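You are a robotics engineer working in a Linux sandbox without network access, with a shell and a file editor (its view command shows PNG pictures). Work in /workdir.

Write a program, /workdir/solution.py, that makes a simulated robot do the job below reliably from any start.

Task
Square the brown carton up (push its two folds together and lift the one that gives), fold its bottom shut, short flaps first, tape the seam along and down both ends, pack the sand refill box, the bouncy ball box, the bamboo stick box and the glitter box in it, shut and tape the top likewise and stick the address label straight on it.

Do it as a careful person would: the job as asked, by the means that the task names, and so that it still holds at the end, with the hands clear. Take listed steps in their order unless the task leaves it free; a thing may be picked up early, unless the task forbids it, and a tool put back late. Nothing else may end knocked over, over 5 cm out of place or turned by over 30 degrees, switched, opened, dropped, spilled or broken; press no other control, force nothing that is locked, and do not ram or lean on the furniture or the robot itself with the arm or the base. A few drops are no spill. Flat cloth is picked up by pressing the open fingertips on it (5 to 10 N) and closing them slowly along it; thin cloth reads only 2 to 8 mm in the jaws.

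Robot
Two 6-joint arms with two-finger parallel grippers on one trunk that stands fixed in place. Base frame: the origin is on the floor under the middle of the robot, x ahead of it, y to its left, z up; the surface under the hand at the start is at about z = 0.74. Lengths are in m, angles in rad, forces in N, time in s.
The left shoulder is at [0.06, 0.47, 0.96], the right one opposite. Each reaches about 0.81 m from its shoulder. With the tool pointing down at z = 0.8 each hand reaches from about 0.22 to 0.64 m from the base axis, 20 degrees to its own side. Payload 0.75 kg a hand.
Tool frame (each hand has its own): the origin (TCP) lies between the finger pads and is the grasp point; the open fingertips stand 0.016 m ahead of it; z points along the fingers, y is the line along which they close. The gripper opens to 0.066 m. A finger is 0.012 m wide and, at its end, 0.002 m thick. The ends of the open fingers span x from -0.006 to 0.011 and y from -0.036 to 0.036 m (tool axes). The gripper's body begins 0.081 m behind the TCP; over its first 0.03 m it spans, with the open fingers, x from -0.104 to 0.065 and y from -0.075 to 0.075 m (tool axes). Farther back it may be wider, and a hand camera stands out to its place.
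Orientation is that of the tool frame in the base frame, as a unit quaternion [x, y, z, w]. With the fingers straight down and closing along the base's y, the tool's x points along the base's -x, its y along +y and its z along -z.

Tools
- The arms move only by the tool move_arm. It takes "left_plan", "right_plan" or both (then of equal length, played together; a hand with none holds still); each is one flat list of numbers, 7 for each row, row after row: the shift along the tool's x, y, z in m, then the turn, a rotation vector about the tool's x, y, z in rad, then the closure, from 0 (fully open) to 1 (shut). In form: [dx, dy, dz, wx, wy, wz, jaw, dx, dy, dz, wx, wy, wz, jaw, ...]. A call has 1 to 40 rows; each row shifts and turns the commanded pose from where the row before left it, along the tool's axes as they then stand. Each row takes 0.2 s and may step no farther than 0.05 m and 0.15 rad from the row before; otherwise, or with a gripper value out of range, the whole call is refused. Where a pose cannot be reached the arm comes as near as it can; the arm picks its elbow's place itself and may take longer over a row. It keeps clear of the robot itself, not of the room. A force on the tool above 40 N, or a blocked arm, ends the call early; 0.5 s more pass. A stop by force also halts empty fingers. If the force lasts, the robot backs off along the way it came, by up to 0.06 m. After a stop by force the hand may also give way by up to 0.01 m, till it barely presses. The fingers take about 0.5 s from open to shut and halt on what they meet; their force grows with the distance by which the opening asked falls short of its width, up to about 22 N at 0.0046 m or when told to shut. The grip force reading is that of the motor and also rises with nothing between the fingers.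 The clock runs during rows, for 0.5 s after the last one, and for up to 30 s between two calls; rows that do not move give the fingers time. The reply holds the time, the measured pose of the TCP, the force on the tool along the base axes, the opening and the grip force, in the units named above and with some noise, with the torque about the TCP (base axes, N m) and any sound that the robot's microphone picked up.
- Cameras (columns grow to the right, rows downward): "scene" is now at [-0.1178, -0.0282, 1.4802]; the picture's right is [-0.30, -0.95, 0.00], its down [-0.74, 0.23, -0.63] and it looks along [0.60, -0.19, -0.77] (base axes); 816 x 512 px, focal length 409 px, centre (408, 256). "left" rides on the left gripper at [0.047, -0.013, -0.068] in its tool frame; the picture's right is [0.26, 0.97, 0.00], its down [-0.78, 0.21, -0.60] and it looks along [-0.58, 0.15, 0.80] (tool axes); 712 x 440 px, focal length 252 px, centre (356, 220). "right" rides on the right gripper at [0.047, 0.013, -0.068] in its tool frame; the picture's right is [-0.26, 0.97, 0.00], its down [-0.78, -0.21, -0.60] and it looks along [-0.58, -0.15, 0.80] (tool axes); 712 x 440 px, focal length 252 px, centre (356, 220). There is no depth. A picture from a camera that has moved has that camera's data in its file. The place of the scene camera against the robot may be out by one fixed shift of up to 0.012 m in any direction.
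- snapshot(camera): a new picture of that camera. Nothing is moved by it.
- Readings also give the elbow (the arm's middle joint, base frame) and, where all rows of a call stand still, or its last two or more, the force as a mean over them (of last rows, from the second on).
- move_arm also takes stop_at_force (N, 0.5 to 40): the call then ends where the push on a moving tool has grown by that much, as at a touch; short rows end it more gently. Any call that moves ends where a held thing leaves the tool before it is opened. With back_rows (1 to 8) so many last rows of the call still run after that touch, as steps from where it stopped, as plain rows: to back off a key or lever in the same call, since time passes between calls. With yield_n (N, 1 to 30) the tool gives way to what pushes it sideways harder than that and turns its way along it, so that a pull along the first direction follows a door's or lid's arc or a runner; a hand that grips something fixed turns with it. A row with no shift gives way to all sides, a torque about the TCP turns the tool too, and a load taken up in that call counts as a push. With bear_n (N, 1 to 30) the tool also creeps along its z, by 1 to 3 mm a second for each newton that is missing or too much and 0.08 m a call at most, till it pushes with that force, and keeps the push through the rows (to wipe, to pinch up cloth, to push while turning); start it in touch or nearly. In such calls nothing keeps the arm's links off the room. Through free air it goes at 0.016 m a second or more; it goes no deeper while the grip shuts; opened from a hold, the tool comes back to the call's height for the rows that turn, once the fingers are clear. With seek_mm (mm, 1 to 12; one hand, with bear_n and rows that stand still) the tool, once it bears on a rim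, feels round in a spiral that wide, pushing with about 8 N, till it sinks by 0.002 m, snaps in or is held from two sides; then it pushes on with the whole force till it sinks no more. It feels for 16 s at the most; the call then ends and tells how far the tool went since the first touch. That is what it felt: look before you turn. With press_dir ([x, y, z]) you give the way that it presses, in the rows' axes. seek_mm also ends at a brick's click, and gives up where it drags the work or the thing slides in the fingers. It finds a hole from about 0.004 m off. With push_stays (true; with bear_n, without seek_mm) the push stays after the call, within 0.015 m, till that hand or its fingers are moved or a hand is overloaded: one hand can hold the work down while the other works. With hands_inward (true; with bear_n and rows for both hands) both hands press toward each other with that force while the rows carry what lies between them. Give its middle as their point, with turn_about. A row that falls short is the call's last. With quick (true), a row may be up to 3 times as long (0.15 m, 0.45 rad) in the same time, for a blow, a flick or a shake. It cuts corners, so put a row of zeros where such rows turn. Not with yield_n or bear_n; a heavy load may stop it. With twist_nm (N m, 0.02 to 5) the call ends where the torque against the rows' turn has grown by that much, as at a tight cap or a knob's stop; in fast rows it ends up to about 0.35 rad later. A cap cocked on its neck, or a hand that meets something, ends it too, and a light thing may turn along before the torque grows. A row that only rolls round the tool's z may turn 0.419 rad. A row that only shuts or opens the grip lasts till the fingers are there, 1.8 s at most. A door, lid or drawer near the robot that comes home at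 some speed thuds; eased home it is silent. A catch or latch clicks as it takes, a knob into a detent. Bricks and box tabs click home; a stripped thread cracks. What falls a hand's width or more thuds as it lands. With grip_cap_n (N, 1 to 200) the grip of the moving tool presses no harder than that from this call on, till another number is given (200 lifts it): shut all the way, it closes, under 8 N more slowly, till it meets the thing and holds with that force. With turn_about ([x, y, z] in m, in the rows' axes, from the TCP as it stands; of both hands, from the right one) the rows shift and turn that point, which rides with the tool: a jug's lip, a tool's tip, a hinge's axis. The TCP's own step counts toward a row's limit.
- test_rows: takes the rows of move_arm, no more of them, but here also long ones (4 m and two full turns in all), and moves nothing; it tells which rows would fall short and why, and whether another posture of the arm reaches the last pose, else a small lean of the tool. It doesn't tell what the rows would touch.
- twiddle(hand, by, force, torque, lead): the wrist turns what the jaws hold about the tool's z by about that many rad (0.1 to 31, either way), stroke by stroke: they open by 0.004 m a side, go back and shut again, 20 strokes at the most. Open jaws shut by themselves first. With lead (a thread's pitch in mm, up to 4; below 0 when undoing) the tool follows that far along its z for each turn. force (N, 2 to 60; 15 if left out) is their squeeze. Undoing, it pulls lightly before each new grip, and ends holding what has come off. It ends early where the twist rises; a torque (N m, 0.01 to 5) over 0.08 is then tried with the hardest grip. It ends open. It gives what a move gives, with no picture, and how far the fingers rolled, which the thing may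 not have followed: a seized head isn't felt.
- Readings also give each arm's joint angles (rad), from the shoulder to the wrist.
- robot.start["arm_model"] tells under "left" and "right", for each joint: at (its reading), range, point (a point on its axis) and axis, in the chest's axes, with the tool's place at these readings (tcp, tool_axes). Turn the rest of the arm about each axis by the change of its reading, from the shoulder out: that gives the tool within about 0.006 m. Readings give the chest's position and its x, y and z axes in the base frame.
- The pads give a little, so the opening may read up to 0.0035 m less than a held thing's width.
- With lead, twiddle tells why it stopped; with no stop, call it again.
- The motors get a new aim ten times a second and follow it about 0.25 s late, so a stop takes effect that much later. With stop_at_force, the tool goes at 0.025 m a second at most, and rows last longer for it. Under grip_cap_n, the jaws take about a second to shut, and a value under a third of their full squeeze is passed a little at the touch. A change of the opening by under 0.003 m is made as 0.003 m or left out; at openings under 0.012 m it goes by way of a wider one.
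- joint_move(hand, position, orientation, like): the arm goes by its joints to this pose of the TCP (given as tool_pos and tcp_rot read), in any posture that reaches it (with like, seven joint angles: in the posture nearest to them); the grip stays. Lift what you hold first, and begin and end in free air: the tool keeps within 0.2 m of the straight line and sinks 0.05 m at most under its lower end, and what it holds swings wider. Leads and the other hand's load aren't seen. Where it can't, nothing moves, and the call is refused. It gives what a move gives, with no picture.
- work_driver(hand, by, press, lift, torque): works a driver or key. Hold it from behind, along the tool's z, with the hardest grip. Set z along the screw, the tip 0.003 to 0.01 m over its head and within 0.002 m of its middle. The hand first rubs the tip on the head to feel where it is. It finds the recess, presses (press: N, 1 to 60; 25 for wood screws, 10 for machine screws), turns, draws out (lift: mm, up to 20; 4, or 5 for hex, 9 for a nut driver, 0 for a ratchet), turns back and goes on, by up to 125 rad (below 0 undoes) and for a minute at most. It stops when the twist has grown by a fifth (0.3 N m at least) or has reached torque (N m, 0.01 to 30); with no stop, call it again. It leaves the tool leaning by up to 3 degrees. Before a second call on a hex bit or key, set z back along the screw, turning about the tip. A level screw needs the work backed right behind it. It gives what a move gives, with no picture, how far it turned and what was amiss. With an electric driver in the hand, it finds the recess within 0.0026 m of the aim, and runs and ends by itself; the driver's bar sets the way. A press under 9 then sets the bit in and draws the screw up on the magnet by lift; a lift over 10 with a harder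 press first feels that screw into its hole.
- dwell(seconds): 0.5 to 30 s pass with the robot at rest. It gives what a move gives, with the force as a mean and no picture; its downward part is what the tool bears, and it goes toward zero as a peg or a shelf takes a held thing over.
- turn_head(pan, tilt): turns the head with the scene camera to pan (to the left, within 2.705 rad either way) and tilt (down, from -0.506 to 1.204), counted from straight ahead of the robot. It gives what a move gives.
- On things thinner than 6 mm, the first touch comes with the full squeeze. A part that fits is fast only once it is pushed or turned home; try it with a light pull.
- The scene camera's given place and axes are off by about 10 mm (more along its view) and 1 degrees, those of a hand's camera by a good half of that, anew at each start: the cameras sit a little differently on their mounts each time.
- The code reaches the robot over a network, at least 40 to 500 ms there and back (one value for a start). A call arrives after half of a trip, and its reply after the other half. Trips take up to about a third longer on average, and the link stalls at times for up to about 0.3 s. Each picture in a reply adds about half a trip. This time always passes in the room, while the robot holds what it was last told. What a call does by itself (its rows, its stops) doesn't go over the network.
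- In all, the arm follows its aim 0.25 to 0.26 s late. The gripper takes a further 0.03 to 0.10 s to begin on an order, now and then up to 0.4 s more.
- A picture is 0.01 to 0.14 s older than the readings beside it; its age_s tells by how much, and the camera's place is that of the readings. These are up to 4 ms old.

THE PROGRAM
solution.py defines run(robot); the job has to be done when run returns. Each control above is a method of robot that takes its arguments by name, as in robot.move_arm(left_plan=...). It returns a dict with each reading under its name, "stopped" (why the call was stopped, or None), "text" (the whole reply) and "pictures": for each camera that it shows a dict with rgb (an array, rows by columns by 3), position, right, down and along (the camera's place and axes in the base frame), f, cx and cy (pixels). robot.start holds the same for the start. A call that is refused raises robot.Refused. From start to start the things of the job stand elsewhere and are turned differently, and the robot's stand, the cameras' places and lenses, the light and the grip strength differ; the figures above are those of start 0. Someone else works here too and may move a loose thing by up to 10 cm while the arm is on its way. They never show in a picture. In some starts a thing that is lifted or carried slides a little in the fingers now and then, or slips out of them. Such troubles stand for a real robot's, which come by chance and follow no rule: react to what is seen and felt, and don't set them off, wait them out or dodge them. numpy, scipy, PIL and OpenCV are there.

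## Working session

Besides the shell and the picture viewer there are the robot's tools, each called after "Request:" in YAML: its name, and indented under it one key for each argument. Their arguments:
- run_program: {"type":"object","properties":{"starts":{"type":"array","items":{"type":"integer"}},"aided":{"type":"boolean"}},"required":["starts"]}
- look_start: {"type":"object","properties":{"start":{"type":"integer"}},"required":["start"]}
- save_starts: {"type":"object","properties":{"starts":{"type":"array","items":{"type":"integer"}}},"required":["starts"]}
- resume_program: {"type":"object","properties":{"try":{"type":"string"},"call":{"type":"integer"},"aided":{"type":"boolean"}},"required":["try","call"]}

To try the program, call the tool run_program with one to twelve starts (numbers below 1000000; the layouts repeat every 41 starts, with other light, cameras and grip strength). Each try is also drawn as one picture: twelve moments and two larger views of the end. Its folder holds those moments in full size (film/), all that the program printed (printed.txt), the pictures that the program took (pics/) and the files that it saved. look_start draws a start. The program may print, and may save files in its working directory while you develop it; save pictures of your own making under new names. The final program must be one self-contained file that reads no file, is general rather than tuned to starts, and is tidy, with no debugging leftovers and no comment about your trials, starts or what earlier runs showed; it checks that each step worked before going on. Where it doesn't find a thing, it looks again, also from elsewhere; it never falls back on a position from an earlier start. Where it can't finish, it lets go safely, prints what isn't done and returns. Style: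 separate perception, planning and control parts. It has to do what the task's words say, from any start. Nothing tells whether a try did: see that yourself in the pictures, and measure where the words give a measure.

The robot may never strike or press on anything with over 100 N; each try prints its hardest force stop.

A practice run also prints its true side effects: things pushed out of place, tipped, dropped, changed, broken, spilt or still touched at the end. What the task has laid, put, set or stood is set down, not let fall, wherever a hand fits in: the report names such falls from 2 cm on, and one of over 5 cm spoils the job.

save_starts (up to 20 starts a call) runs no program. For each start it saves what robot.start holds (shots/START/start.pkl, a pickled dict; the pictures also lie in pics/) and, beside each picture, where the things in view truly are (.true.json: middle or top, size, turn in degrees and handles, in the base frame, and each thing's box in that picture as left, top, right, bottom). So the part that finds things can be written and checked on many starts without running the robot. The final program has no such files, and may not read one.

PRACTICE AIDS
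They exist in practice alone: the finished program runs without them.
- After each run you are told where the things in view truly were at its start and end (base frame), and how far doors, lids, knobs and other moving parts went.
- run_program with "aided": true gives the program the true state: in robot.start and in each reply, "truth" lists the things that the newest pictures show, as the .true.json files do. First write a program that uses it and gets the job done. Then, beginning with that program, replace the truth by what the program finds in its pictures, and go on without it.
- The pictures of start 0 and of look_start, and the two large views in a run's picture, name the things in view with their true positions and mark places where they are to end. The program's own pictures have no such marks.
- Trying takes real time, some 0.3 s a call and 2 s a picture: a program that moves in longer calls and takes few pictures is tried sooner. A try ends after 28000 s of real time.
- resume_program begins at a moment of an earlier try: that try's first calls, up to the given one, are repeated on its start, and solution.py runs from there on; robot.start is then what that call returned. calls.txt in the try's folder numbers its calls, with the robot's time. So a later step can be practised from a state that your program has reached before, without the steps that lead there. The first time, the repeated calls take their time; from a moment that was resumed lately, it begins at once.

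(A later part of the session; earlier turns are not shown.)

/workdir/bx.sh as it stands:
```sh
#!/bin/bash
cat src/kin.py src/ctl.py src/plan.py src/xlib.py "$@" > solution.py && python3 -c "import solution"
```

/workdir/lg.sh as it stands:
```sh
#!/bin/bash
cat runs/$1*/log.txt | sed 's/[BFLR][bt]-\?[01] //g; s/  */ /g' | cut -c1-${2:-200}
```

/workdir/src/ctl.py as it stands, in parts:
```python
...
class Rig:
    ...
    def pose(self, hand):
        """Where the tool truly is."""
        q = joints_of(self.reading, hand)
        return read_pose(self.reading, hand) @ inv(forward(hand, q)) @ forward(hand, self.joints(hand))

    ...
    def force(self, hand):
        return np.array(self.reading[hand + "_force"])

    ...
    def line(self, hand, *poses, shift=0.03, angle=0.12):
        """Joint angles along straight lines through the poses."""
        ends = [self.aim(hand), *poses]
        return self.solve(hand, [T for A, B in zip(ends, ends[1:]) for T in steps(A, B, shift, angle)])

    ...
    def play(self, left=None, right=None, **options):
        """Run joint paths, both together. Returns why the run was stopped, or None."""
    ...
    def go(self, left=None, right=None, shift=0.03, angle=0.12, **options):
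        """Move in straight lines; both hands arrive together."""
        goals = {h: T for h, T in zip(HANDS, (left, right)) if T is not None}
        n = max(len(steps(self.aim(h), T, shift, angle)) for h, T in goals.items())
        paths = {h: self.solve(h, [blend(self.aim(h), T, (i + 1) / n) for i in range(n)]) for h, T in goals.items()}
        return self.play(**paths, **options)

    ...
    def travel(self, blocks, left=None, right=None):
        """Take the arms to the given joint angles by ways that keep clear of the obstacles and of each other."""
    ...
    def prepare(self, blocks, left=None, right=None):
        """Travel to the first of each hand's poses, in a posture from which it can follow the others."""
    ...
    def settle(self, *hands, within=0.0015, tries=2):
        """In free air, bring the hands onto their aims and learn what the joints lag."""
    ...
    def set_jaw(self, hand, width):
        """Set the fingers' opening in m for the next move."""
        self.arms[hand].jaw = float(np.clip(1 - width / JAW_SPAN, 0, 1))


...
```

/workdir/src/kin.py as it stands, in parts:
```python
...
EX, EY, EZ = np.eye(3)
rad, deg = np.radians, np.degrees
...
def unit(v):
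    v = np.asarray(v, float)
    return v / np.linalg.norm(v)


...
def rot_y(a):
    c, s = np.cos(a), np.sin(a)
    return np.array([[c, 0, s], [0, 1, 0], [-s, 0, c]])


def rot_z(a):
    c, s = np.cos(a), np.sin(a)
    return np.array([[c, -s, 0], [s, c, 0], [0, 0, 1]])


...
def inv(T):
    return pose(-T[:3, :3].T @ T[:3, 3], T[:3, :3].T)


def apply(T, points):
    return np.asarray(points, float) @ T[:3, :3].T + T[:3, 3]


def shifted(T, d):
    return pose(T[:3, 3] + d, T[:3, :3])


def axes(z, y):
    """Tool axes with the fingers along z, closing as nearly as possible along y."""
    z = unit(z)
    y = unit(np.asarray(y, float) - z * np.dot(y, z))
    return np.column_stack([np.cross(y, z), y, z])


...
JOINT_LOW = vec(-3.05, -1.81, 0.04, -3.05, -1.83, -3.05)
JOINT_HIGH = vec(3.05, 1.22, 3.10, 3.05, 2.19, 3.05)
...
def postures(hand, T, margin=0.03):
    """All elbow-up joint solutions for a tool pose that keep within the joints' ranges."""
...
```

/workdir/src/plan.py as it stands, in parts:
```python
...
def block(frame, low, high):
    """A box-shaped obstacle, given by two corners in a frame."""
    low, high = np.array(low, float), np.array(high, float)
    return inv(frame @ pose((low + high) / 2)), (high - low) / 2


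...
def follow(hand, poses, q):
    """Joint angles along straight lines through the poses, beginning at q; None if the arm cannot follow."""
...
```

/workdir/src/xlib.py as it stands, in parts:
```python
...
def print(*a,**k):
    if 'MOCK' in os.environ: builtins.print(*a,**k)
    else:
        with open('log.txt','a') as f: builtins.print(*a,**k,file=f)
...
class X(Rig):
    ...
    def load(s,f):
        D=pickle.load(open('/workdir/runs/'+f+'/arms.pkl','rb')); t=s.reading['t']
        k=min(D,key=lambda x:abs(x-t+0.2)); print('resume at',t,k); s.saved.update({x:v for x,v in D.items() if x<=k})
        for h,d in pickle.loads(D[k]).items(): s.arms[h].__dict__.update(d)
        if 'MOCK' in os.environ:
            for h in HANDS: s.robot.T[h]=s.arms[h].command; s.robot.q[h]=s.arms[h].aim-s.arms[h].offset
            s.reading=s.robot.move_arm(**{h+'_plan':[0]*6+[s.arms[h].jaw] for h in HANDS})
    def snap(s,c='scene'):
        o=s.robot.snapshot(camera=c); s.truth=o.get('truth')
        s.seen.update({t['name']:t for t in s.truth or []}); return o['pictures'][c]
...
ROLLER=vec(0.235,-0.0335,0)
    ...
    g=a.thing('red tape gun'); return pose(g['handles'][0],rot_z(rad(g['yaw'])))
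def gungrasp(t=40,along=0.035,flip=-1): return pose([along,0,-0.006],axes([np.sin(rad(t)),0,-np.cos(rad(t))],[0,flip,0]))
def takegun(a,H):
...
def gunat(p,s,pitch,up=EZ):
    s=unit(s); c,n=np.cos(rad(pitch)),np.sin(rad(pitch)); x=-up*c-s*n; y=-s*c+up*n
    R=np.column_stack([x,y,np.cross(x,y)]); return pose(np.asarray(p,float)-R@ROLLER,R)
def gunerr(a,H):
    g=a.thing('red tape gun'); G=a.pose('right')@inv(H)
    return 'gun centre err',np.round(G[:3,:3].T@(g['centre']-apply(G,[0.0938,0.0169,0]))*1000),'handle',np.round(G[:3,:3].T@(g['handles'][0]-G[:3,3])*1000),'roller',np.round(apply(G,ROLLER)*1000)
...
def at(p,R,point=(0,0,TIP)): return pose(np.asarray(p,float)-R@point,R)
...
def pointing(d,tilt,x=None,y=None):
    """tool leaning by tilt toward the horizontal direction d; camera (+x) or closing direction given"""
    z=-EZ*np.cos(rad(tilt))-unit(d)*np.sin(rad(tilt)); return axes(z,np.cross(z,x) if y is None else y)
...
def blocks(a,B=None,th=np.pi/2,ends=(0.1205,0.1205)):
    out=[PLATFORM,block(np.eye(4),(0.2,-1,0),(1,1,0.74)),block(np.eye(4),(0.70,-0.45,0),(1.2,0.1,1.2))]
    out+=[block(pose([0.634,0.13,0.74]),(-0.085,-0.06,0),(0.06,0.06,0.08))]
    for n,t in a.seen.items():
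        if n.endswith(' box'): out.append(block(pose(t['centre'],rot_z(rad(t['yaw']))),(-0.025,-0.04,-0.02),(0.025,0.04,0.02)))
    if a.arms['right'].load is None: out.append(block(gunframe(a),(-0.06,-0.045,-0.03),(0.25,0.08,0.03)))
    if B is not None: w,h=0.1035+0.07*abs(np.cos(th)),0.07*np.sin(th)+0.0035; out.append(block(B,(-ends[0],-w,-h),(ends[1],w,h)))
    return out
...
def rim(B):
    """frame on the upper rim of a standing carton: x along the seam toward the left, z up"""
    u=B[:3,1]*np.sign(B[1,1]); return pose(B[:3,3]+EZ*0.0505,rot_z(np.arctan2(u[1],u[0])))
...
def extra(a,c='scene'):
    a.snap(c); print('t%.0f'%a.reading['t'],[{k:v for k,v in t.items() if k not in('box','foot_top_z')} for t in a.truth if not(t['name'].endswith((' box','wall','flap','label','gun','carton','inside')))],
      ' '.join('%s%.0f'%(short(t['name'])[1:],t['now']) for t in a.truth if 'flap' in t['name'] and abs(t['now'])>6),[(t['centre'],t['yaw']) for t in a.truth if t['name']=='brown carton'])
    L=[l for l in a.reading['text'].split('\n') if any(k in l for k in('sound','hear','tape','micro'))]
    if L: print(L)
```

Request:
resume_program:
  try: "032_start12"
  call: 195
  aided: true

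```text
start 12: the program ran to its end; ended at 422 s after 110 calls; force stops 0; side effects: none; picture: runs/034_start12/film.png
truly, at the start (base frame, m): brown carton middle [0.448, -0.09, 0.742], turned -90.0 degrees; sand refill box middle [0.334, 0.169, 0.758], turned -137.0 degrees; brown carton inside top [0.403, -0.09, 0.813], turned -90.0 degrees; bouncy ball box middle [0.451, 0.213, 0.757], turned 78.0 degrees; bamboo stick box middle [0.372, 0.082, 0.755], turned -92.0 degrees; glitter box middle [0.512, 0.047, 0.756], turned 73.0 degrees; address label middle [0.608, 0.13, 0.815], turned -90.0 degrees; brown carton back wall middle [0.448, -0.23, 0.751], turned to 178.0 degrees (shut 90.0, open 0.0); brown carton back bottom flap middle [0.362, -0.23, 0.751], turned to 0.0 degrees (shut 90.0, open 0.0); brown carton back top flap middle [0.534, -0.23, 0.751], turned to 0.0 degrees (shut 90.0, open 0.0); brown carton front bottom flap middle [0.362, -0.09, 0.742], turned to 0.0 degrees (shut 90.0, open 0.0); brown carton left wall middle [0.448, -0.06, 0.748], turned to 2.0 degrees (shut 90.0, open 0.0); brown carton left bottom flap middle [0.366, -0.06, 0.748], turned to 0.0 degrees (shut 90.0, open 0.0); brown carton front top flap middle [0.534, -0.09, 0.742], turned to 0.0 degrees (shut 90.0, open 0.0); brown carton left top flap middle [0.53, -0.06, 0.748], turned to 0.0 degrees (shut 90.0, open 0.0); red tape gun middle [0.472, -0.453, 0.769], turned 5.0 degrees
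truly, at the end (base frame, m): brown carton middle [0.327, -0.124, 0.861], turned -44.0 degrees; sand refill box middle [0.334, 0.169, 0.758], turned -137.0 degrees; bouncy ball box middle [0.451, 0.214, 0.757], turned 78.0 degrees; bamboo stick box middle [0.366, 0.096, 0.755], turned -88.0 degrees; glitter box middle [0.528, 0.179, 0.756], turned 87.0 degrees; address label middle [0.608, 0.13, 0.815], turned -90.0 degrees; brown carton left bottom flap middle [0.33, -0.027, 0.91], turned to 86.9 degrees (shut 90.0, open 0.0); red tape gun middle [0.478, -0.449, 0.769], turned 4.0 degrees; brown carton left wall middle [0.305, -0.002, 0.861], turned to 89.6 degrees (shut 90.0, open 0.0); brown carton back bottom flap middle [0.413, -0.037, 0.94], turned to 37.6 degrees (shut 90.0, open 0.0); brown carton front bottom flap middle [0.346, -0.105, 0.935], turned to 49.1 degrees (shut 90.0, open 0.0); brown carton back wall middle [0.428, -0.022, 0.861], turned to 90.4 degrees (shut 90.0, open 0.0); brown carton left top flap middle [0.307, -0.003, 0.779], turned to 4.0 degrees (shut 90.0, open 0.0); brown carton right bottom flap middle [0.425, -0.119, 0.911], turned to 86.3 degrees (shut 90.0, open 0.0); brown carton back top flap middle [0.428, -0.022, 0.775], turned to 0.2 degrees (shut 90.0, open 0.0); brown carton front top flap middle [0.328, -0.123, 0.775], turned to 1.3 degrees (shut 90.0, open 0.0)
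truly, parts that move: brown carton back wall turns from 90 (shut) to 0 (open) degrees: 178 at the start, 90.4 to 178 on the way, 90.4 at the end; brown carton back bottom flap turns from 90 (shut) to 0 (open) degrees: 0 at the start, 0 to 37.6 on the way, 37.6 at the end; brown carton back top flap turns from 90 (shut) to 0 (open) degrees: 0 at the start, 0 to 0.2 on the way, 0.2 at the end; brown carton front bottom flap turns from 90 (shut) to 0 (open) degrees: 0 at the start, 0 to 49.1 on the way, 49.1 at the end; brown carton left wall turns from 90 (shut) to 0 (open) degrees: 2 at the start, 2 to 89.6 on the way, 89.6 at the end; brown carton left bottom flap turns from 90 (shut) to 0 (open) degrees: 0 at the start, 0 to 86.9 on the way, 86.9 at the end; brown carton front top flap turns from 90 (shut) to 0 (open) degrees: 0 at the start, 0 to 1.3 on the way, 1.3 at the end; brown carton left top flap turns from 90 (shut) to 0 (open) degrees: 0 at the start, 0 to 4 on the way, 4 at the end
```

```bash
cd /workdir && ./lg.sh 034_start12 200
```

```text
resume at 306.5 306.4
variant 40 0.035 -0.006 0.0218 [ 0. -1. -0.] [ 1. 1. -0.] 32.3
 2cm [ 1. -1. -3.] [ 1. -0. 2.] 4 [ 6.6 0.2 -15.5] [-0.05, -0.04, 0.0]
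 8cm [ 2. -0. -8.] [ 4. -1. 7.] 12 [ 0.2 -5.4 -10. ] [-0.01, 0.09, 0.12] [ 0.589 -1.697 0.15 ]
 2 s [ 3. -1. -7.] [ 5. -1. 8.] 11
variant 40 0.05 -0.006 0.022 [0. 0. 1.] [ 1. -0. 1.] 32.1
 2cm [ 2. 0. -1.] [ 2. -0. 4.] 5 [ 7.6 -1. -14.7] [-0.03, -0.04, 0.04]
 8cm [ 3. -0. -5.] [ 5. -1. 11.] 11 [-1.3 -4.7 -9.2] [-0.01, 0.06, 0.11] [ 0.428 -1.438 0.573]
 2 s [ 4. -0. -4.] [ 6. -1. 11.] 11
variant 40 0.05 0.002 0.0218 [ 1. 0. -0.] [ 2. -1. -0.] 32.7
 2cm [2. 0. 0.] [ 2. -1. 1.] 2 [ 6.6 -2.3 -16.2] [-0.06, 0.04, 0.1]
 8cm [ 1. -0. 0.] [ 2. -1. 1.] 3 [-0.6 -3.4 -7.5] [0.05, 0.1, 0.05] [ 0.406 -1.407 0.866]
 2 s [ 2. -0. 1.] [ 2. -2. 2.] 2
variant 40 0.05 -0.012 0.0218 [7. 1. 1.] [ 8. -1. 0.] 32.0
 2cm [ 9. -0. -1.] [10. -1. 4.] 4 [ 6.8 -0.1 -15.3] [-0.04, -0.08, -0.04]
 8cm [10. 0. -3.] [11. -1. 6.] 8 [ -1.8 -3.2 -10.6] [0.0, 0.07, 0.04] [-0.234 -1.91 1. ]
 2 s [11. 0. -2.] [12. -1. 7.] 8
variant 30 0.052 -0.006 0.0218 [5. 0. 3.] [5. 1. 2.] 31.9
 2cm [ 6. 1. -1.] [6. 0. 6.] 5 [ 10.3 -1.2 -11.2] [0.04, 0.01, 0.03]
 8cm [ 8. -0. -1.] [ 8. -1. 10.] 7 [ 0.4 3.1 -10.6] [-0.18, 0.02, -0.09] [ 1.042 -0.884 0.675]
 2 s [9. 1. 1.] [10. -1. 11.] 7
variant 44 0.05 -0.002 0.022 [2. 0. 1.] [ 2. -2. 0.] 32.1
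 2cm [ 4. 0. -1.] [ 4. -1. 5.] 5 [ 7. 0.1 -16.1] [-0.1, -0.07, 0.0]
 8cm [ 4. 0. -5.] [ 6. -1. 9.] 10 [ -0.7 -1.9 -11.7] [-0.09, 0.06, 0.03] [ 0.227 -1.595 0.399]
 2 s [ 5. -1. -3.] [ 6. -1. 9.] 10
```

```bash
cd /workdir
sed -i 's/def gungrasp(t=40,along=0.035,flip=-1): return pose(\[along,0,-0.006\]/def gungrasp(t=40,along=0.05,flip=-1): return pose([along,0,0.003]/' src/xlib.py && ./bx.sh src/x14.py && T0=306.5 timeout 100 python3 mock.py 12
```

```text
mock t 307 calls 1Traceback (most recent call last):
  File "/workdir/mock.py", line 42, in <module>
    with contextlib.redirect_stdout(b): S.run(m)
                                        ~~~~~^^^
  File "/workdir/solution.py", line 757, in run
    fetch(a,H,bl); bl=blocks(a,B,th,(0.105,0.1205))
    ~~~~~^^^^^^^^
  File "/workdir/solution.py", line 744, in fetch
    a.prepare(bl,right=[T@pose([0,0,-0.07]),T,shifted(T,[0,0,0.08])]); a.go(right=T@pose([0,0,-0.04])); a.settle('right')
    ~~~~~~~~~^^^^^^^^^^^^^^^^^^^^^^^^^^^^^^^^^^^^^^^^^^^^^^^^^^^^^^^^
  File "/workdir/solution.py", line 349, in prepare
    raise Trouble(f"the {hand} hand cannot work at {np.round(poses[0][:3, 3], 2)}")
solution.Trouble: the right hand cannot work at [ 0.38 -0.48  0.83]
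```

Request:
resume_program:
  try: "032_start12"
  call: 195
  aided: true

```text
start 12: the program crashed; ended at 307 s after 1 calls; force stops 0; side effects: none; picture: runs/035_start12/film.png
truly, at the start (base frame, m): brown carton middle [0.448, -0.09, 0.742], turned -90.0 degrees; sand refill box middle [0.334, 0.169, 0.758], turned -137.0 degrees; brown carton inside top [0.403, -0.09, 0.813], turned -90.0 degrees; bouncy ball box middle [0.451, 0.213, 0.757], turned 78.0 degrees; bamboo stick box middle [0.372, 0.082, 0.755], turned -92.0 degrees; glitter box middle [0.512, 0.047, 0.756], turned 73.0 degrees; address label middle [0.608, 0.13, 0.815], turned -90.0 degrees; brown carton back wall middle [0.448, -0.23, 0.751], turned to 178.0 degrees (shut 90.0, open 0.0); brown carton back bottom flap middle [0.362, -0.23, 0.751], turned to 0.0 degrees (shut 90.0, open 0.0); brown carton back top flap middle [0.534, -0.23, 0.751], turned to 0.0 degrees (shut 90.0, open 0.0); brown carton front bottom flap middle [0.362, -0.09, 0.742], turned to 0.0 degrees (shut 90.0, open 0.0); brown carton left wall middle [0.448, -0.06, 0.748], turned to 2.0 degrees (shut 90.0, open 0.0); brown carton left bottom flap middle [0.366, -0.06, 0.748], turned to 0.0 degrees (shut 90.0, open 0.0); brown carton front top flap middle [0.534, -0.09, 0.742], turned to 0.0 degrees (shut 90.0, open 0.0); brown carton left top flap middle [0.53, -0.06, 0.748], turned to 0.0 degrees (shut 90.0, open 0.0); red tape gun middle [0.472, -0.453, 0.769], turned 5.0 degrees
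truly, at the end (base frame, m): brown carton middle [0.327, -0.124, 0.861], turned -44.0 degrees; sand refill box middle [0.334, 0.169, 0.758], turned -137.0 degrees; bouncy ball box middle [0.451, 0.214, 0.757], turned 78.0 degrees; bamboo stick box middle [0.366, 0.096, 0.755], turned -88.0 degrees; glitter box middle [0.528, 0.179, 0.756], turned 87.0 degrees; address label middle [0.608, 0.13, 0.815], turned -90.0 degrees; brown carton front bottom flap middle [0.346, -0.105, 0.935], turned to 49.1 degrees (shut 90.0, open 0.0); brown carton left bottom flap middle [0.33, -0.027, 0.91], turned to 86.9 degrees (shut 90.0, open 0.0); brown carton left wall middle [0.305, -0.002, 0.861], turned to 89.6 degrees (shut 90.0, open 0.0); brown carton right bottom flap middle [0.425, -0.119, 0.911], turned to 86.3 degrees (shut 90.0, open 0.0); brown carton back bottom flap middle [0.413, -0.037, 0.94], turned to 37.6 degrees (shut 90.0, open 0.0); brown carton right wall middle [0.45, -0.144, 0.861], turned to 89.6 degrees (shut 90.0, open 0.0); brown carton back wall middle [0.428, -0.022, 0.861], turned to 90.4 degrees (shut 90.0, open 0.0); brown carton left top flap middle [0.307, -0.003, 0.779], turned to 4.0 degrees (shut 90.0, open 0.0); brown carton front top flap middle [0.328, -0.123, 0.775], turned to 1.3 degrees (shut 90.0, open 0.0); brown carton back top flap middle [0.428, -0.022, 0.775], turned to 0.2 degrees (shut 90.0, open 0.0)
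truly, parts that move: brown carton back wall turns from 90 (shut) to 0 (open) degrees: 178 at the start, 90.4 to 178 on the way, 90.4 at the end; brown carton back bottom flap turns from 90 (shut) to 0 (open) degrees: 0 at the start, 0 to 37.6 on the way, 37.6 at the end; brown carton back top flap turns from 90 (shut) to 0 (open) degrees: 0 at the start, 0 to 0.2 on the way, 0.2 at the end; brown carton front bottom flap turns from 90 (shut) to 0 (open) degrees: 0 at the start, 0 to 49.1 on the way, 49.1 at the end; brown carton left wall turns from 90 (shut) to 0 (open) degrees: 2 at the start, 2 to 89.6 on the way, 89.6 at the end; brown carton left bottom flap turns from 90 (shut) to 0 (open) degrees: 0 at the start, 0 to 86.9 on the way, 86.9 at the end; brown carton front top flap turns from 90 (shut) to 0 (open) degrees: 0 at the start, 0 to 1.3 on the way, 1.3 at the end; brown carton left top flap turns from 90 (shut) to 0 (open) degrees: 0 at the start, 0 to 4 on the way, 4 at the end
Traceback (most recent call last):
  File "solution.py", line 757, in run
    fetch(a,H,bl); bl=blocks(a,B,th,(0.105,0.1205))
    ~~~~~^^^^^^^^
  File "solution.py", line 744, in fetch
    a.prepare(bl,right=[T@pose([0,0,-0.07]),T,shifted(T,[0,0,0.08])]); a.go(right=T@pose([0,0,-0.04])); a.settle('right')
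    ~~~~~~~~~^^^^^^^^^^^^^^^^^^^^^^^^^^^^^^^^^^^^^^^^^^^^^^^^^^^^^^^^
  File "solution.py", line 349, in prepare
    raise Trouble(f"the {hand} hand cannot work at {np.round(poses[0][:3, 3], 2)}")
<run_path>.Trouble: the right hand cannot work at [ 0.38 -0.48  0.83]
```

```bash
cd /workdir && ./lg.sh 035_start12 200; cat > tp.py <<'E'
from PIL import Image
import glob,sys
r=sys.argv[1]; box=eval(sys.argv[2]) if len(sys.argv)>2 else (340,160,560,350)
s=sorted(glob.glob(f'runs/{r}*/pics/*scene.png')); idx=[int(i) for i in sys.argv[3:]] or range(-6,0)
w=460; h=int(w*(box[3]-box[1])/(box[2]-box[0])); W=Image.new('RGB',(3*w,h*((len(idx)+2)//3)))
for k,i in enumerate(idx): W.paste(Image.open(s[i]).crop(box).resize((w,h),Image.LANCZOS),((k%3)*w,(k//3)*h))
W.save('v/a.png')
E
python3 tp.py 035
```

```text
resume at 306.5 306.4
t306 carton [378 -73 861] x [ 0. 0. -1.] y [-0.71 0.7 -0. ] th 90 Bb38 Fb49 Lb87 Lt4 Rb86 n 11 err 1
Traceback (most recent call last):
  File "/workdir/tp.py", line 6, in <module>
    for k,i in enumerate(idx): W.paste(Image.open(s[i]).crop(box).resize((w,h),Image.LANCZOS),((k%3)*w,(k//3)*h))
                                                  ~^^^
IndexError: list index out of range
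```

View /workdir/v/a.png

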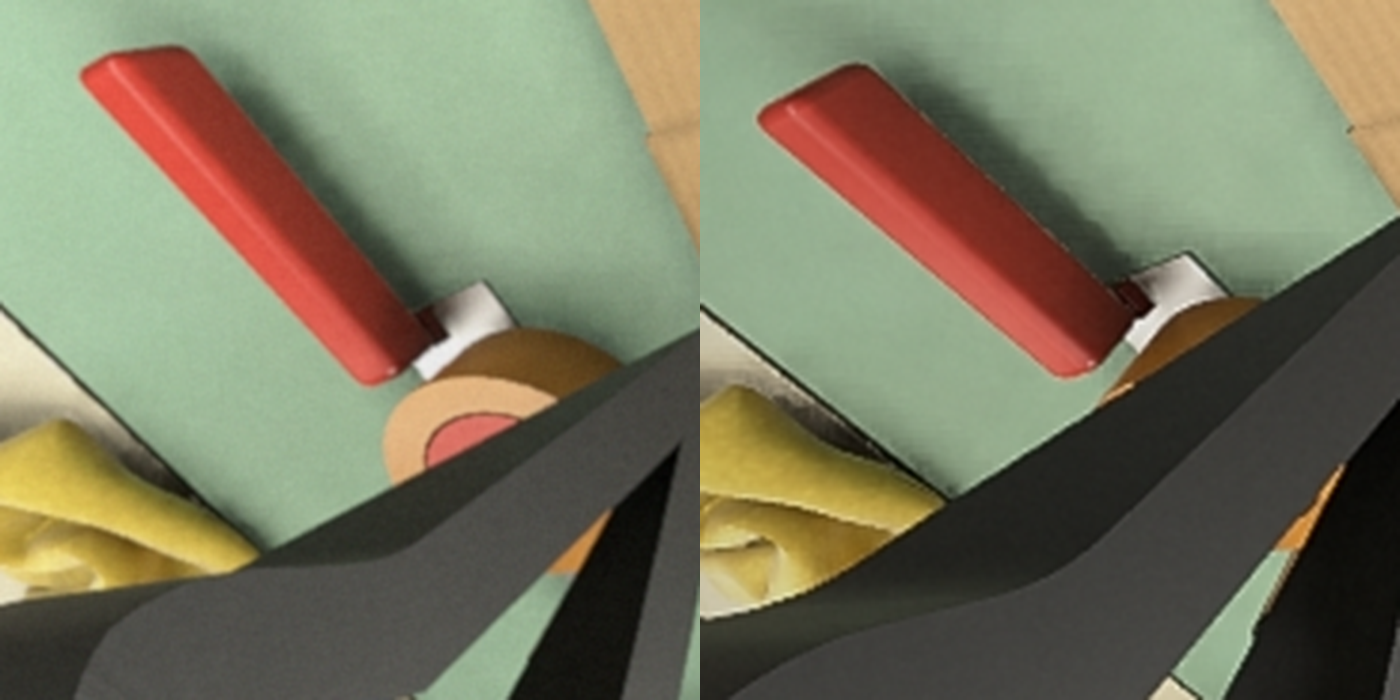

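```bash
cd /workdir && cat > an7.py <<'E'
import json
for f in ('kin','ctl','plan'): exec(open(f'src/{f}.py').read())
np.set_printoptions(precision=2,suppress=True,linewidth=200)
def things(n): return {t['name']:t for c in('scene','left','right') for t in json.load(open(f'shots/{n}/pics/000_{c}.true.json'))['things']}
if __name__=='__main__':
  print(JOINT_LOW,JOINT_HIGH)
  for n in range(0,31):
    g=things(n).get('red tape gun'); G=pose(g['handles'][0],rot_z(rad(g['yaw']))); out=''
    for t in (40,44):
        T=G@pose([0.05,0,0.003],axes([np.sin(rad(t)),0,-np.cos(rad(t))],[0,-1,0]))
        for q in postures('right',T):
            if q[4]<0:
                w=follow('right',[T,shifted(T,[0,0,0.08])],q); out+=' %s %s'%(q[3:],None if w is None else w[-1][3:])
    print(n,np.array(g['handles'][0][:2]),g['yaw'],out)
E
python3 an7.py
```

```text
[-3.05 -1.81  0.04 -3.05 -1.83 -3.05] [3.05 1.22 3.1  3.05 2.19 3.05]Traceback (most recent call last):
  File "/workdir/an7.py", line 8, in <module>
    g=things(n).get('red tape gun'); G=pose(g['handles'][0],rot_z(rad(g['yaw']))); out=''
                                            ~^^^^^^^^^^^
TypeError: 'NoneType' object is not subscriptable
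```

```bash
cd /workdir && sed -i "s/    g=things(n).get('red tape gun'); G=/    g=things(n).get('red tape gun')\n    if not g: print(n,'no gun'); continue\n    G=/" an7.py && python3 an7.py; cat src/kin.py | sed -n 60,139p
```

```text
[-3.05 -1.81  0.04 -3.05 -1.83 -3.05] [3.05 1.22 3.1  3.05 2.19 3.05]
0 no gun
1 no gun
2 no gun
3 no gun
4 no gun
5 [ 0.36 -0.47] 16.0  [-0.5  -0.51 -2.99] [-1.17 -0.26 -2.28]
6 no gun
7 no gun
8 no gun
9 no gun
10 no gun
11 no gun
12 [ 0.38 -0.48] 5.0 
13 no gun
14 no gun
15 no gun
16 no gun
17 no gun
18 [ 0.42 -0.53] 20.0  [-1.13 -0.45 -2.58] [-1.73 -0.41 -1.93] [-1.01 -0.54 -2.72] [-1.5  -0.45 -2.18]
19 no gun
20 no gun
21 no gun
22 no gun
23 no gun
24 [ 0.38 -0.48] 5.0 
25 [ 0.38 -0.5 ] 19.0  [-0.81 -0.49 -2.84] [-1.49 -0.35 -2.11] [-0.74 -0.6  -2.94] [-1.24 -0.42 -2.37]
26 no gun
27 no gun
28 no gun
29 no gun
30 no gun
def apply(T, points):
    return np.asarray(points, float) @ T[:3, :3].T + T[:3, 3]


def shifted(T, d):
    return pose(T[:3, 3] + d, T[:3, :3])


def axes(z, y):
    """Tool axes with the fingers along z, closing as nearly as possible along y."""
    z = unit(z)
    y = unit(np.asarray(y, float) - z * np.dot(y, z))
    return np.column_stack([np.cross(y, z), y, z])


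def blend(A, B, s):
    R = A[:3, :3] @ turn(s * turn_of(A[:3, :3].T @ B[:3, :3]))
    return pose(A[:3, 3] + s * (B[:3, 3] - A[:3, 3]), R)


def gap(A, B):
    """Distance and angle between two poses."""
    c = (np.trace(A[:3, :3].T @ B[:3, :3]) - 1) / 2
    return np.linalg.norm(B[:3, 3] - A[:3, 3]), np.arccos(np.clip(c, -1, 1))


# -------------------------------------------------------------- kinematics

SHOULDER = {"left": vec(0.06, 0.47, 0.96), "right": vec(0.06, -0.47, 0.96)}
JOINT_SIGN = {"left": vec(-1, 1, 1, -1, 1, -1), "right": np.ones(6)}
JOINT_LOW = vec(-3.05, -1.81, 0.04, -3.05, -1.83, -3.05)
JOINT_HIGH = vec(3.05, 1.22, 3.10, 3.05, 2.19, 3.05)
UPPER_ARM, FOREARM, HAND = vec(0.05955, 0, 0.3), 0.3, 0.1997
FLANGE = np.array([[0.0, 0, 1], [0, 1, 0], [-1, 0, 0]])


def joints_of(reading, hand):
    return np.delete(np.array(reading[hand + "_joint angles"], float), 2) * JOINT_SIGN[hand]


def chain(hand, q):
    """Tool pose, elbow, wrist and the six joint axes for joint angles q."""
    R1 = rot_z(q[0])
    R2 = R1 @ rot_y(q[1])
    elbow = SHOULDER[hand] + R2 @ UPPER_ARM
    R3 = R2 @ rot_y(q[2] - np.pi / 2)
    wrist = elbow + FOREARM * R3[:, 0]
    R4 = R3 @ rot_x(q[3])
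    R5 = R4 @ rot_y(q[4])
    T = pose(wrist + HAND * R5[:, 0], R5 @ rot_x(q[5]) @ FLANGE)
    return T, elbow, wrist, np.array([EZ, R1[:, 1], R1[:, 1], R3[:, 0], R4[:, 1], R5[:, 0]])


def forward(hand, q):
    return chain(hand, q)[0]


def postures(hand, T, margin=0.03):
    """All elbow-up joint solutions for a tool pose that keep within the joints' ranges."""
    w = T[:3, 3] - HAND * T[:3, 2] - SHOULDER[hand]
    upper, r, d = np.linalg.norm(UPPER_ARM), np.hypot(w[0], w[1]), np.linalg.norm(w)
    if not 0.1 < d < upper + FOREARM - 0.002:
        return []
    lean = np.arctan2(UPPER_ARM[0], UPPER_ARM[2])
    at_shoulder = np.arccos((upper ** 2 + d ** 2 - FOREARM ** 2) / (2 * upper * d))
    at_elbow = np.arccos((upper ** 2 + FOREARM ** 2 - d ** 2) / (2 * upper * FOREARM))
    arm = [np.arctan2(w[1], w[0]), np.arctan2(r, w[2]) - at_shoulder - lean, np.pi - at_elbow + lean]
    M = (rot_z(arm[0]) @ rot_y(arm[1] + arm[2] - np.pi / 2)).T @ T[:3, :3] @ FLANGE.T
    found = []
    for s in (1, -1):
        q = vec(*arm, np.arctan2(s * M[1, 0], -s * M[2, 0]), s * np.arccos(np.clip(M[0, 0], -1, 1)),
                np.arctan2(s * M[0, 1], s * M[0, 2]))
        if np.all(q > JOINT_LOW + margin) and np.all(q < JOINT_HIGH - margin):
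            found.append(q)
    return found


def inverse(hand, T, near, margin=0.03):
    """The joint solution nearest to `near`, or None."""
    return min(postures(hand, T, margin), key=lambda q: np.abs(q - near).sum(), default=None)
```

```bash
cd /workdir && python3 - <<'E'
s=open('src/xlib.py').read()
s=s.replace("a.prepare(bl,right=[T@pose([0,0,-0.07]),T,shifted(T,[0,0,0.08])]); a.go(right=T@pose([0,0,-0.04])); a.settle('right')","a.travel(bl,right=max(postures('right',T@pose([0,0,-0.07]),0.0),key=lambda q:q[4])); a.go(right=T@pose([0,0,-0.04])); a.settle('right')")
open('src/xlib.py','w').write(s)
E
./bx.sh src/x14.py && T0=306.5 timeout 100 python3 mock.py 12
```

```text
mock t 355 calls 24
```

Request:
resume_program:
  try: "032_start12"
  call: 195
  aided: true

```text
start 12: the program ran to its end; ended at 357 s after 37 calls; force stops 0; side effects: order gun is still touched; picture: runs/036_start12/film.png
truly, at the start (base frame, m): brown carton middle [0.448, -0.09, 0.742], turned -90.0 degrees; sand refill box middle [0.334, 0.169, 0.758], turned -137.0 degrees; brown carton inside top [0.403, -0.09, 0.813], turned -90.0 degrees; bouncy ball box middle [0.451, 0.213, 0.757], turned 78.0 degrees; bamboo stick box middle [0.372, 0.082, 0.755], turned -92.0 degrees; glitter box middle [0.512, 0.047, 0.756], turned 73.0 degrees; address label middle [0.608, 0.13, 0.815], turned -90.0 degrees; brown carton back wall middle [0.448, -0.23, 0.751], turned to 178.0 degrees (shut 90.0, open 0.0); brown carton back bottom flap middle [0.362, -0.23, 0.751], turned to 0.0 degrees (shut 90.0, open 0.0); brown carton back top flap middle [0.534, -0.23, 0.751], turned to 0.0 degrees (shut 90.0, open 0.0); brown carton front bottom flap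 middle [0.362, -0.09, 0.742], turned to 0.0 degrees (shut 90.0, open 0.0); brown carton left wall middle [0.448, -0.06, 0.748], turned to 2.0 degrees (shut 90.0, open 0.0); brown carton left bottom flap middle [0.366, -0.06, 0.748], turned to 0.0 degrees (shut 90.0, open 0.0); brown carton front top flap middle [0.534, -0.09, 0.742], turned to 0.0 degrees (shut 90.0, open 0.0); brown carton left top flap middle [0.53, -0.06, 0.748], turned to 0.0 degrees (shut 90.0, open 0.0); red tape gun middle [0.472, -0.453, 0.769], turned 5.0 degrees
truly, at the end (base frame, m): brown carton middle [0.326, -0.126, 0.861], turned -44.0 degrees; sand refill box middle [0.334, 0.169, 0.758], turned -137.0 degrees; brown carton inside top [0.376, -0.074, 0.906], turned -44.0 degrees; bouncy ball box middle [0.451, 0.214, 0.757], turned 78.0 degrees; bamboo stick box middle [0.366, 0.096, 0.755], turned -88.0 degrees; glitter box middle [0.528, 0.179, 0.756], turned 87.0 degrees; address label middle [0.608, 0.13, 0.815], turned -90.0 degrees; red tape gun middle [0.402, -0.102, 1.074], turned -25.0 degrees; brown carton left bottom flap middle [0.329, -0.028, 0.908], turned to 90.0 degrees (shut 90.0, open 0.0); brown carton left wall middle [0.303, -0.003, 0.861], turned to 89.7 degrees (shut 90.0, open 0.0); brown carton back bottom flap middle [0.401, -0.049, 0.912], turned to 89.7 degrees (shut 90.0, open 0.0); brown carton front bottom flap middle [0.351, -0.1, 0.912], turned to 90.3 degrees (shut 90.0, open 0.0); brown carton back wall middle [0.426, -0.023, 0.861], turned to 90.3 degrees (shut 90.0, open 0.0); brown carton left top flap middle [0.305, -0.005, 0.779], turned to 4.0 degrees (shut 90.0, open 0.0); brown carton front top flap middle [0.326, -0.125, 0.775], turned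 to 1.3 degrees (shut 90.0, open 0.0); label feeder middle [0.634, 0.13, 0.777], turned -90.0 degrees
truly, parts that move: brown carton back wall turns from 90 (shut) to 0 (open) degrees: 178 at the start, 90.2 to 178 on the way, 90.3 at the end; brown carton back bottom flap turns from 90 (shut) to 0 (open) degrees: 0 at the start, 0 to 90.3 on the way, 89.7 at the end; brown carton back top flap turns from 90 (shut) to 0 (open) degrees: 0 at the start, 0 to 0.5 on the way, 0.1 at the end; brown carton front bottom flap turns from 90 (shut) to 0 (open) degrees: 0 at the start, 0 to 90.3 on the way, 90.3 at the end; brown carton left wall turns from 90 (shut) to 0 (open) degrees: 2 at the start, 2 to 89.8 on the way, 89.7 at the end; brown carton left bottom flap turns from 90 (shut) to 0 (open) degrees: 0 at the start, 0 to 90 on the way, 90 at the end; brown carton front top flap turns from 90 (shut) to 0 (open) degrees: 0 at the start, 0 to 1.4 on the way, 1.3 at the end; brown carton left top flap turns from 90 (shut) to 0 (open) degrees: 0 at the start, 0 to 4 on the way, 4 at the end
```

```bash
cd /workdir && ./lg.sh 036_start12 200; python3 tp.py 036
```

```text
resume at 306.5 306.4
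t306 carton [378 -73 861] x [ 0. 0. -1.] y [-0.71 0.7 -0. ] th 90 Bb38 Fb49 Lb87 Lt4 Rb86 n 11 err 1
0.0218 gun centre err [ 0. -0. -2.] handle [-0. -0. 1.] roller [ 613. -489. 837.]
gun centre err [-1. 2. -1.] handle [-0. 2. 4.] roller [ 475. -174. 863.]
t340 carton [376 -74 861] x [ 0. 0. -1.] y [-0.72 0.7 -0. ] th 90 Bb90 Fb90 Lb90 Lt4 Rb90 n 9 err 1
 l[332 -36 925]F[ 1 -3 14] r[ 532 -215 1029]F[ 4 2 -9]
t342 [] Lb90 Fb90 Bb90 Rb90 [([0.326, -0.126, 0.861], -44.0)]
 roller [-121. 7. -45.] F [ -8. -14. -4.] Fl [-2. 1. 14.] [-0. 2. -0.] [0. 2. 4.]
t343 [] Lb90 Bb90 Fb90 Rb90 [([0.326, -0.126, 0.861], -44.0)]
 roller [-115. 6. -44.] F [ -9. -14. -3.] Fl [-1. 1. 15.] [-1. 2. -1.] [1. 2. 5.]
t345 [] Lb90 Bb90 Fb90 Rb90 [([0.326, -0.126, 0.861], -44.0)]
 roller [-115. 8. -22.] F [ -2. -1. -13.] Fl [-2. 1. 16.] [-0. 2. -1.] [0. 2. 4.]
t346 [] Lb90 Bb90 Fb90 Rb90 [([0.326, -0.126, 0.861], -44.0)]
 roller [-115. 10. -3.] F [ -3. -1. -11.] Fl [-0. 0. 13.] [ 0. 2. -1.] [1. 2. 4.]
t350 [] Lb90 Bb90 Fb90 Rb90 [([0.326, -0.126, 0.861], -44.0)]
 roller [-80. 5. 14.] F [ -4. -13. 3.] Fl [ 0. -0. 14.] [-1. 1. -0.] [0. 2. 5.]
t353 [] Lb90 Bb90 Fb90 Rb90 [([0.326, -0.126, 0.861], -44.0)]
 roller [-50. 4. 14.] F [ -2. -12. 0.] Fl [-0. 1. 14.] [-0. 1. -1.] [-0. 2. 4.]
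t356 [] Lb90 Bb90 Fb90 Rb90 [([0.326, -0.126, 0.861], -44.0)]
['heard: rip']
 roller [-12. 2. 14.] F [-3. 11. -7.] Fl [-0. -0. 14.] [-0. 1. -0.] [0. 2. 5.]
t357 [] Lb90 Bb90 Fb90 Rb90 [([0.326, -0.126, 0.861], -44.0)]
['heard: rip']
 roller [-12. 2. 14.] F [-2. 8. -6.] Fl [-10. 6. -5.] [-0. 1. 0.] [0. 3. 5.]
```

View /workdir/v/a.png

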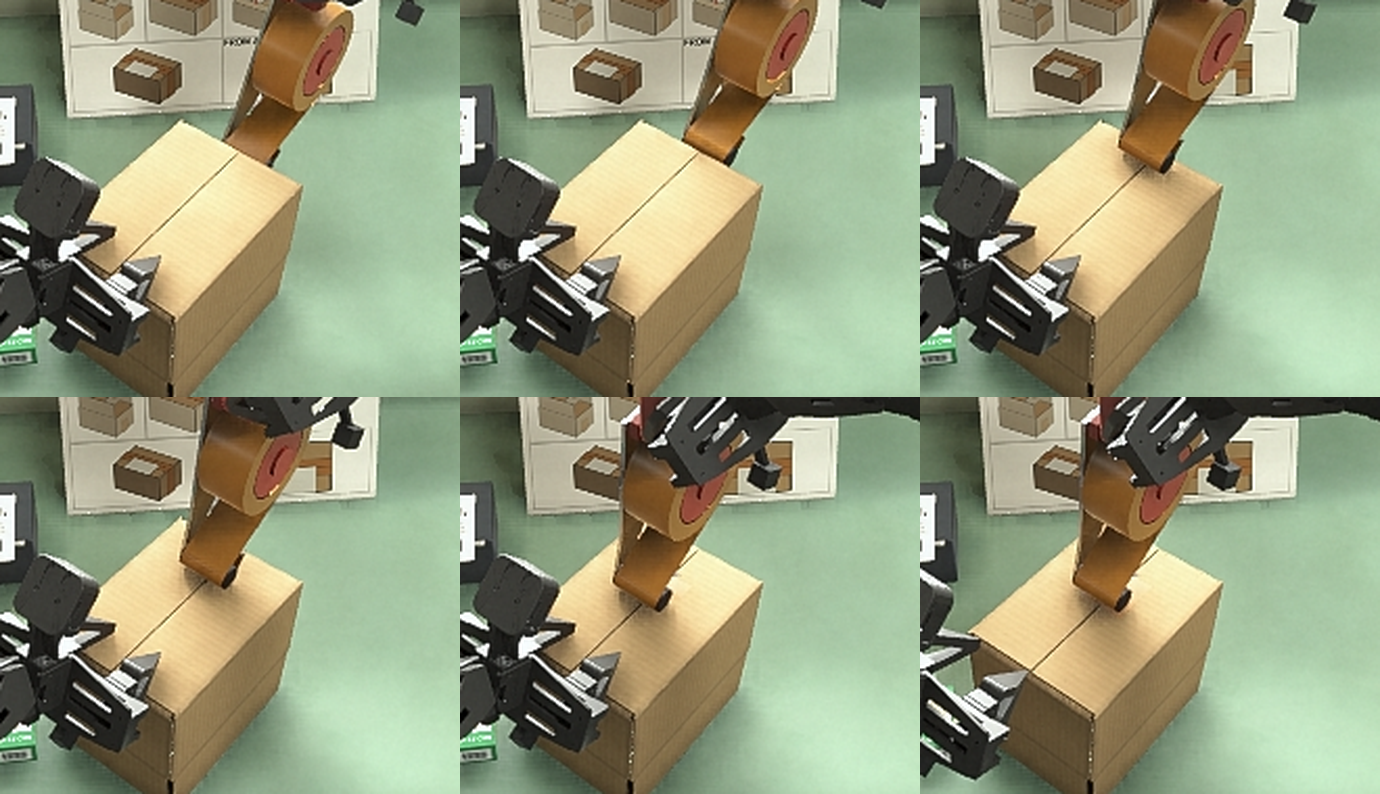

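```bash
cd /workdir && tail -1 runs/036_start12/calls.txt; cat > src/x16.py <<'E'
def run(robot):
    a=X(robot); a.load('036_start12'); a.theta=rad(90)
    B=pose([0.376,-0.074,0.861],rot_z(rad(45.8))@rot_y(np.pi/2)); S=rim(B); H=gungrasp()
    def G(x,z,p): return S@gunat([x,-0.003,z],EX,p)@H
    def show(): extra(a); R=apply(inv(S)@a.pose('right')@inv(H),ROLLER); print('   roller',np.round(R*1000),'F',np.round(S[:3,:3].T@a.force('right')),'Fl',np.round(S[:3,:3].T@a.force('left')),*gunerr(a,H)[1:4:2])
    d=unit([0.45,-1,0])
    def L(z): return S@at([0.0,-0.052,z],pointing(d,48,x=-d))
    a.set_jaw('left',0); bl=blocks(a,B,ends=(0.052,0.1205))+[block(S,(-0.08,-0.035,0),(0.03,0.035,0.3))]
    a.prepare(bl,left=[L(0.04),L(0)]); a.go(left=L(-0.008),shift=0.01); show()
    for k in ((0.02,0.008,18),(0.05,0.008,28),(0.08,0.008,40)): a.go(right=G(*k),shift=0.006); show()
    a.snap('left')
    a.play(right=a.line('right',G(0.10,0.008,46),G(0.108,0.005,50),G(0.11,-0.002,54),G(0.11,-0.02,58),shift=0.005)); show()
    a.go(right=G(0.11,-0.045,58),shift=0.005); show()
    for p in (50,42,34): a.go(right=G(0.113,-0.045,p),shift=0.005); show()
    a.go(right=G(0.15,-0.045,34),shift=0.005); show(); a.go(right=G(0.17,0.04,34)); show(); a.go(left=L(0.06)); show(); a.snap('left')
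E
./bx.sh src/x16.py && T0=357.5 timeout 100 python3 mock.py 12
```

```text
232 357.3 s snapshot

mock t 393 calls 14
```

Request:
resume_program:
  try: "036_start12"
  call: 232
  aided: true

```text
start 12: the program ran to its end; ended at 395 s after 27 calls; force stops 0; side effects: order gun is still touched; picture: runs/037_start12/film.png
truly, at the start (base frame, m): brown carton middle [0.448, -0.09, 0.742], turned -90.0 degrees; sand refill box middle [0.334, 0.169, 0.758], turned -137.0 degrees; brown carton inside top [0.403, -0.09, 0.813], turned -90.0 degrees; bouncy ball box middle [0.451, 0.213, 0.757], turned 78.0 degrees; bamboo stick box middle [0.372, 0.082, 0.755], turned -92.0 degrees; glitter box middle [0.512, 0.047, 0.756], turned 73.0 degrees; address label middle [0.608, 0.13, 0.815], turned -90.0 degrees; brown carton back wall middle [0.448, -0.23, 0.751], turned to 178.0 degrees (shut 90.0, open 0.0); brown carton back bottom flap middle [0.362, -0.23, 0.751], turned to 0.0 degrees (shut 90.0, open 0.0); brown carton back top flap middle [0.534, -0.23, 0.751], turned to 0.0 degrees (shut 90.0, open 0.0); brown carton front bottom flap middle [0.362, -0.09, 0.742], turned to 0.0 degrees (shut 90.0, open 0.0); brown carton left wall middle [0.448, -0.06, 0.748], turned to 2.0 degrees (shut 90.0, open 0.0); brown carton left bottom flap middle [0.366, -0.06, 0.748], turned to 0.0 degrees (shut 90.0, open 0.0); brown carton front top flap middle [0.534, -0.09, 0.742], turned to 0.0 degrees (shut 90.0, open 0.0); brown carton left top flap middle [0.53, -0.06, 0.748], turned to 0.0 degrees (shut 90.0, open 0.0); red tape gun middle [0.472, -0.453, 0.769], turned 5.0 degrees
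truly, at the end (base frame, m): brown carton middle [0.326, -0.126, 0.861], turned -44.0 degrees; sand refill box middle [0.334, 0.169, 0.758], turned -137.0 degrees; brown carton inside top [0.376, -0.074, 0.906], turned -44.0 degrees; address label middle [0.608, 0.13, 0.815], turned -90.0 degrees; brown carton back bottom flap middle [0.401, -0.049, 0.912], turned to 89.8 degrees (shut 90.0, open 0.0); red tape gun middle [0.226, 0.071, 1.098], turned -40.0 degrees; brown carton left bottom flap middle [0.329, -0.028, 0.908], turned to 89.7 degrees (shut 90.0, open 0.0); brown carton back wall middle [0.426, -0.023, 0.861], turned to 90.3 degrees (shut 90.0, open 0.0); brown carton right bottom flap middle [0.424, -0.12, 0.908], turned to 89.7 degrees (shut 90.0, open 0.0); brown carton front bottom flap middle [0.351, -0.1, 0.912], turned to 89.9 degrees (shut 90.0, open 0.0); brown carton left wall middle [0.303, -0.003, 0.861], turned to 89.7 degrees (shut 90.0, open 0.0); brown carton right wall middle [0.449, -0.145, 0.861], turned to 89.7 degrees (shut 90.0, open 0.0); brown carton back top flap middle [0.426, -0.023, 0.775], turned to 0.1 degrees (shut 90.0, open 0.0); label feeder middle [0.634, 0.13, 0.777], turned -90.0 degrees; carton leaflet middle [0.797, -0.18, 0.873], turned -90.0 degrees
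truly, parts that move: brown carton back wall turns from 90 (shut) to 0 (open) degrees: 178 at the start, 90.2 to 178 on the way, 90.3 at the end; brown carton back bottom flap turns from 90 (shut) to 0 (open) degrees: 0 at the start, 0 to 90.3 on the way, 89.8 at the end; brown carton back top flap turns from 90 (shut) to 0 (open) degrees: 0 at the start, 0 to 0.5 on the way, 0.1 at the end; brown carton front bottom flap turns from 90 (shut) to 0 (open) degrees: 0 at the start, 0 to 90.3 on the way, 89.9 at the end; brown carton left wall turns from 90 (shut) to 0 (open) degrees: 2 at the start, 2 to 89.8 on the way, 89.7 at the end; brown carton left bottom flap turns from 90 (shut) to 0 (open) degrees: 0 at the start, 0 to 90 on the way, 89.7 at the end; brown carton front top flap turns from 90 (shut) to 0 (open) degrees: 0 at the start, 0 to 1.4 on the way, 1.3 at the end; brown carton left top flap turns from 90 (shut) to 0 (open) degrees: 0 at the start, 0 to 4 on the way, 4 at the end
```

```bash
cd /workdir && ./lg.sh 037_start12 200; python3 tp.py 037 "(300,160,520,350)" -12 -10 -9 -8 -3 -1
```

```text
resume at 357.3 357.0
t368 [] Bb90 Lb90 Rb90 Fb90 [([0.326, -0.126, 0.861], -44.0)]
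 roller [-11. -0. 14.] F [-1. 4. -3.] Fl [-9. -1. 15.] [-0. 1. 0.] [0. 3. 5.]
t370 [] Bb90 Lb90 Rb90 Fb90 [([0.326, -0.126, 0.861], -44.0)]
 roller [18. -1. 14.] F [-6. 11. -7.] Fl [-7. -1. 16.] [ 0. 2. -0.] [0. 2. 5.]
t374 [] Bb90 Lb90 Rb90 Fb90 [([0.326, -0.126, 0.861], -44.0)]
 roller [49. 1. 15.] F [-8. 11. -7.] Fl [-7. -2. 16.] [-0. 1. 0.] [0. 2. 5.]
t377 [] Bb90 Lb90 Rb90 Fb90 [([0.326, -0.126, 0.861], -44.0)]
 roller [80. -1. 15.] F [-12. 11. -8.] Fl [-5. -1. 15.] [0. 1. 0.] [0. 2. 5.]
t382 [] Bb90 Lb90 Rb90 Fb90 [([0.326, -0.126, 0.861], -44.0)]
['heard: snap']
 roller [114. 1. -21.] F [-17. 14. -6.] Fl [-2. -1. 15.] [0. 1. 0.] [0. 2. 5.]
t384 [] Bb90 Lb90 Rb90 Fb90 [([0.326, -0.126, 0.861], -44.0)]
 roller [114. 0. -44.] F [ 4. -2. 0.] Fl [-3. 0. 16.] [0. 1. 1.] [-0. 3. 6.]
t386 [] Bb90 Lb90 Rb90 Fb90 [([0.326, -0.126, 0.861], -44.0)]
 roller [115. 2. -46.] F [ 18. -13. -6.] Fl [-2. -1. 15.] [-0. 2. 1.] [-0. 3. 6.]
t388 [] Bb90 Lb90 Rb90 Fb90 [([0.326, -0.126, 0.861], -44.0)]
 roller [116. 0. -45.] F [ 15. -13. -4.] Fl [-1. 0. 15.] [0. 1. 1.] [0. 3. 5.]
t390 [{'name': 'label feeder', 'centre': [0.634, 0.13, 0.777], 'size': [0.12, 0.118, 0.075], 'yaw': -90.0, 'tilt': 0}, {'name': 'carton leaflet', 'centre': [0.797, -0.18, 0.873], 'size': [0.42, 0.193,
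 roller [118. -1. -45.] F [ 14. -13. -3.] Fl [-3. -1. 14.] [-0. 1. 1.] [-0. 3. 6.]
t392 [{'name': 'label feeder', 'centre': [0.634, 0.13, 0.777], 'size': [0.12, 0.118, 0.075], 'yaw': -90.0, 'tilt': 0}] Bb90 Lb90 Rb90 Fb90 [([0.326, -0.126, 0.861], -44.0)]
 roller [152. 1. -43.] F [-15. 13. -8.] Fl [-1. 0. 15.] [-1. 1. 1.] [-1. 3. 6.]
t393 [{'name': 'label feeder', 'centre': [0.634, 0.13, 0.777], 'size': [0.12, 0.118, 0.075], 'yaw': -90.0, 'tilt': 0}, {'name': 'carton leaflet', 'centre': [0.797, -0.18, 0.873], 'size': [0.42, 0.193,
 roller [173. -1. 39.] F [-18. 15. -13.] Fl [-2. -0. 15.] [-1. 2. 0.] [-0. 3. 6.]
t395 [{'name': 'label feeder', 'centre': [0.634, 0.13, 0.777], 'size': [0.12, 0.118, 0.075], 'yaw': -90.0, 'tilt': 0}, {'name': 'carton leaflet', 'centre': [0.797, -0.18, 0.873], 'size': [0.42, 0.193,
 roller [174. -0. 39.] F [-14. 11. -9.] Fl [-1. 1. -6.] [-1. 2. 1.] [-0. 3. 5.]
```

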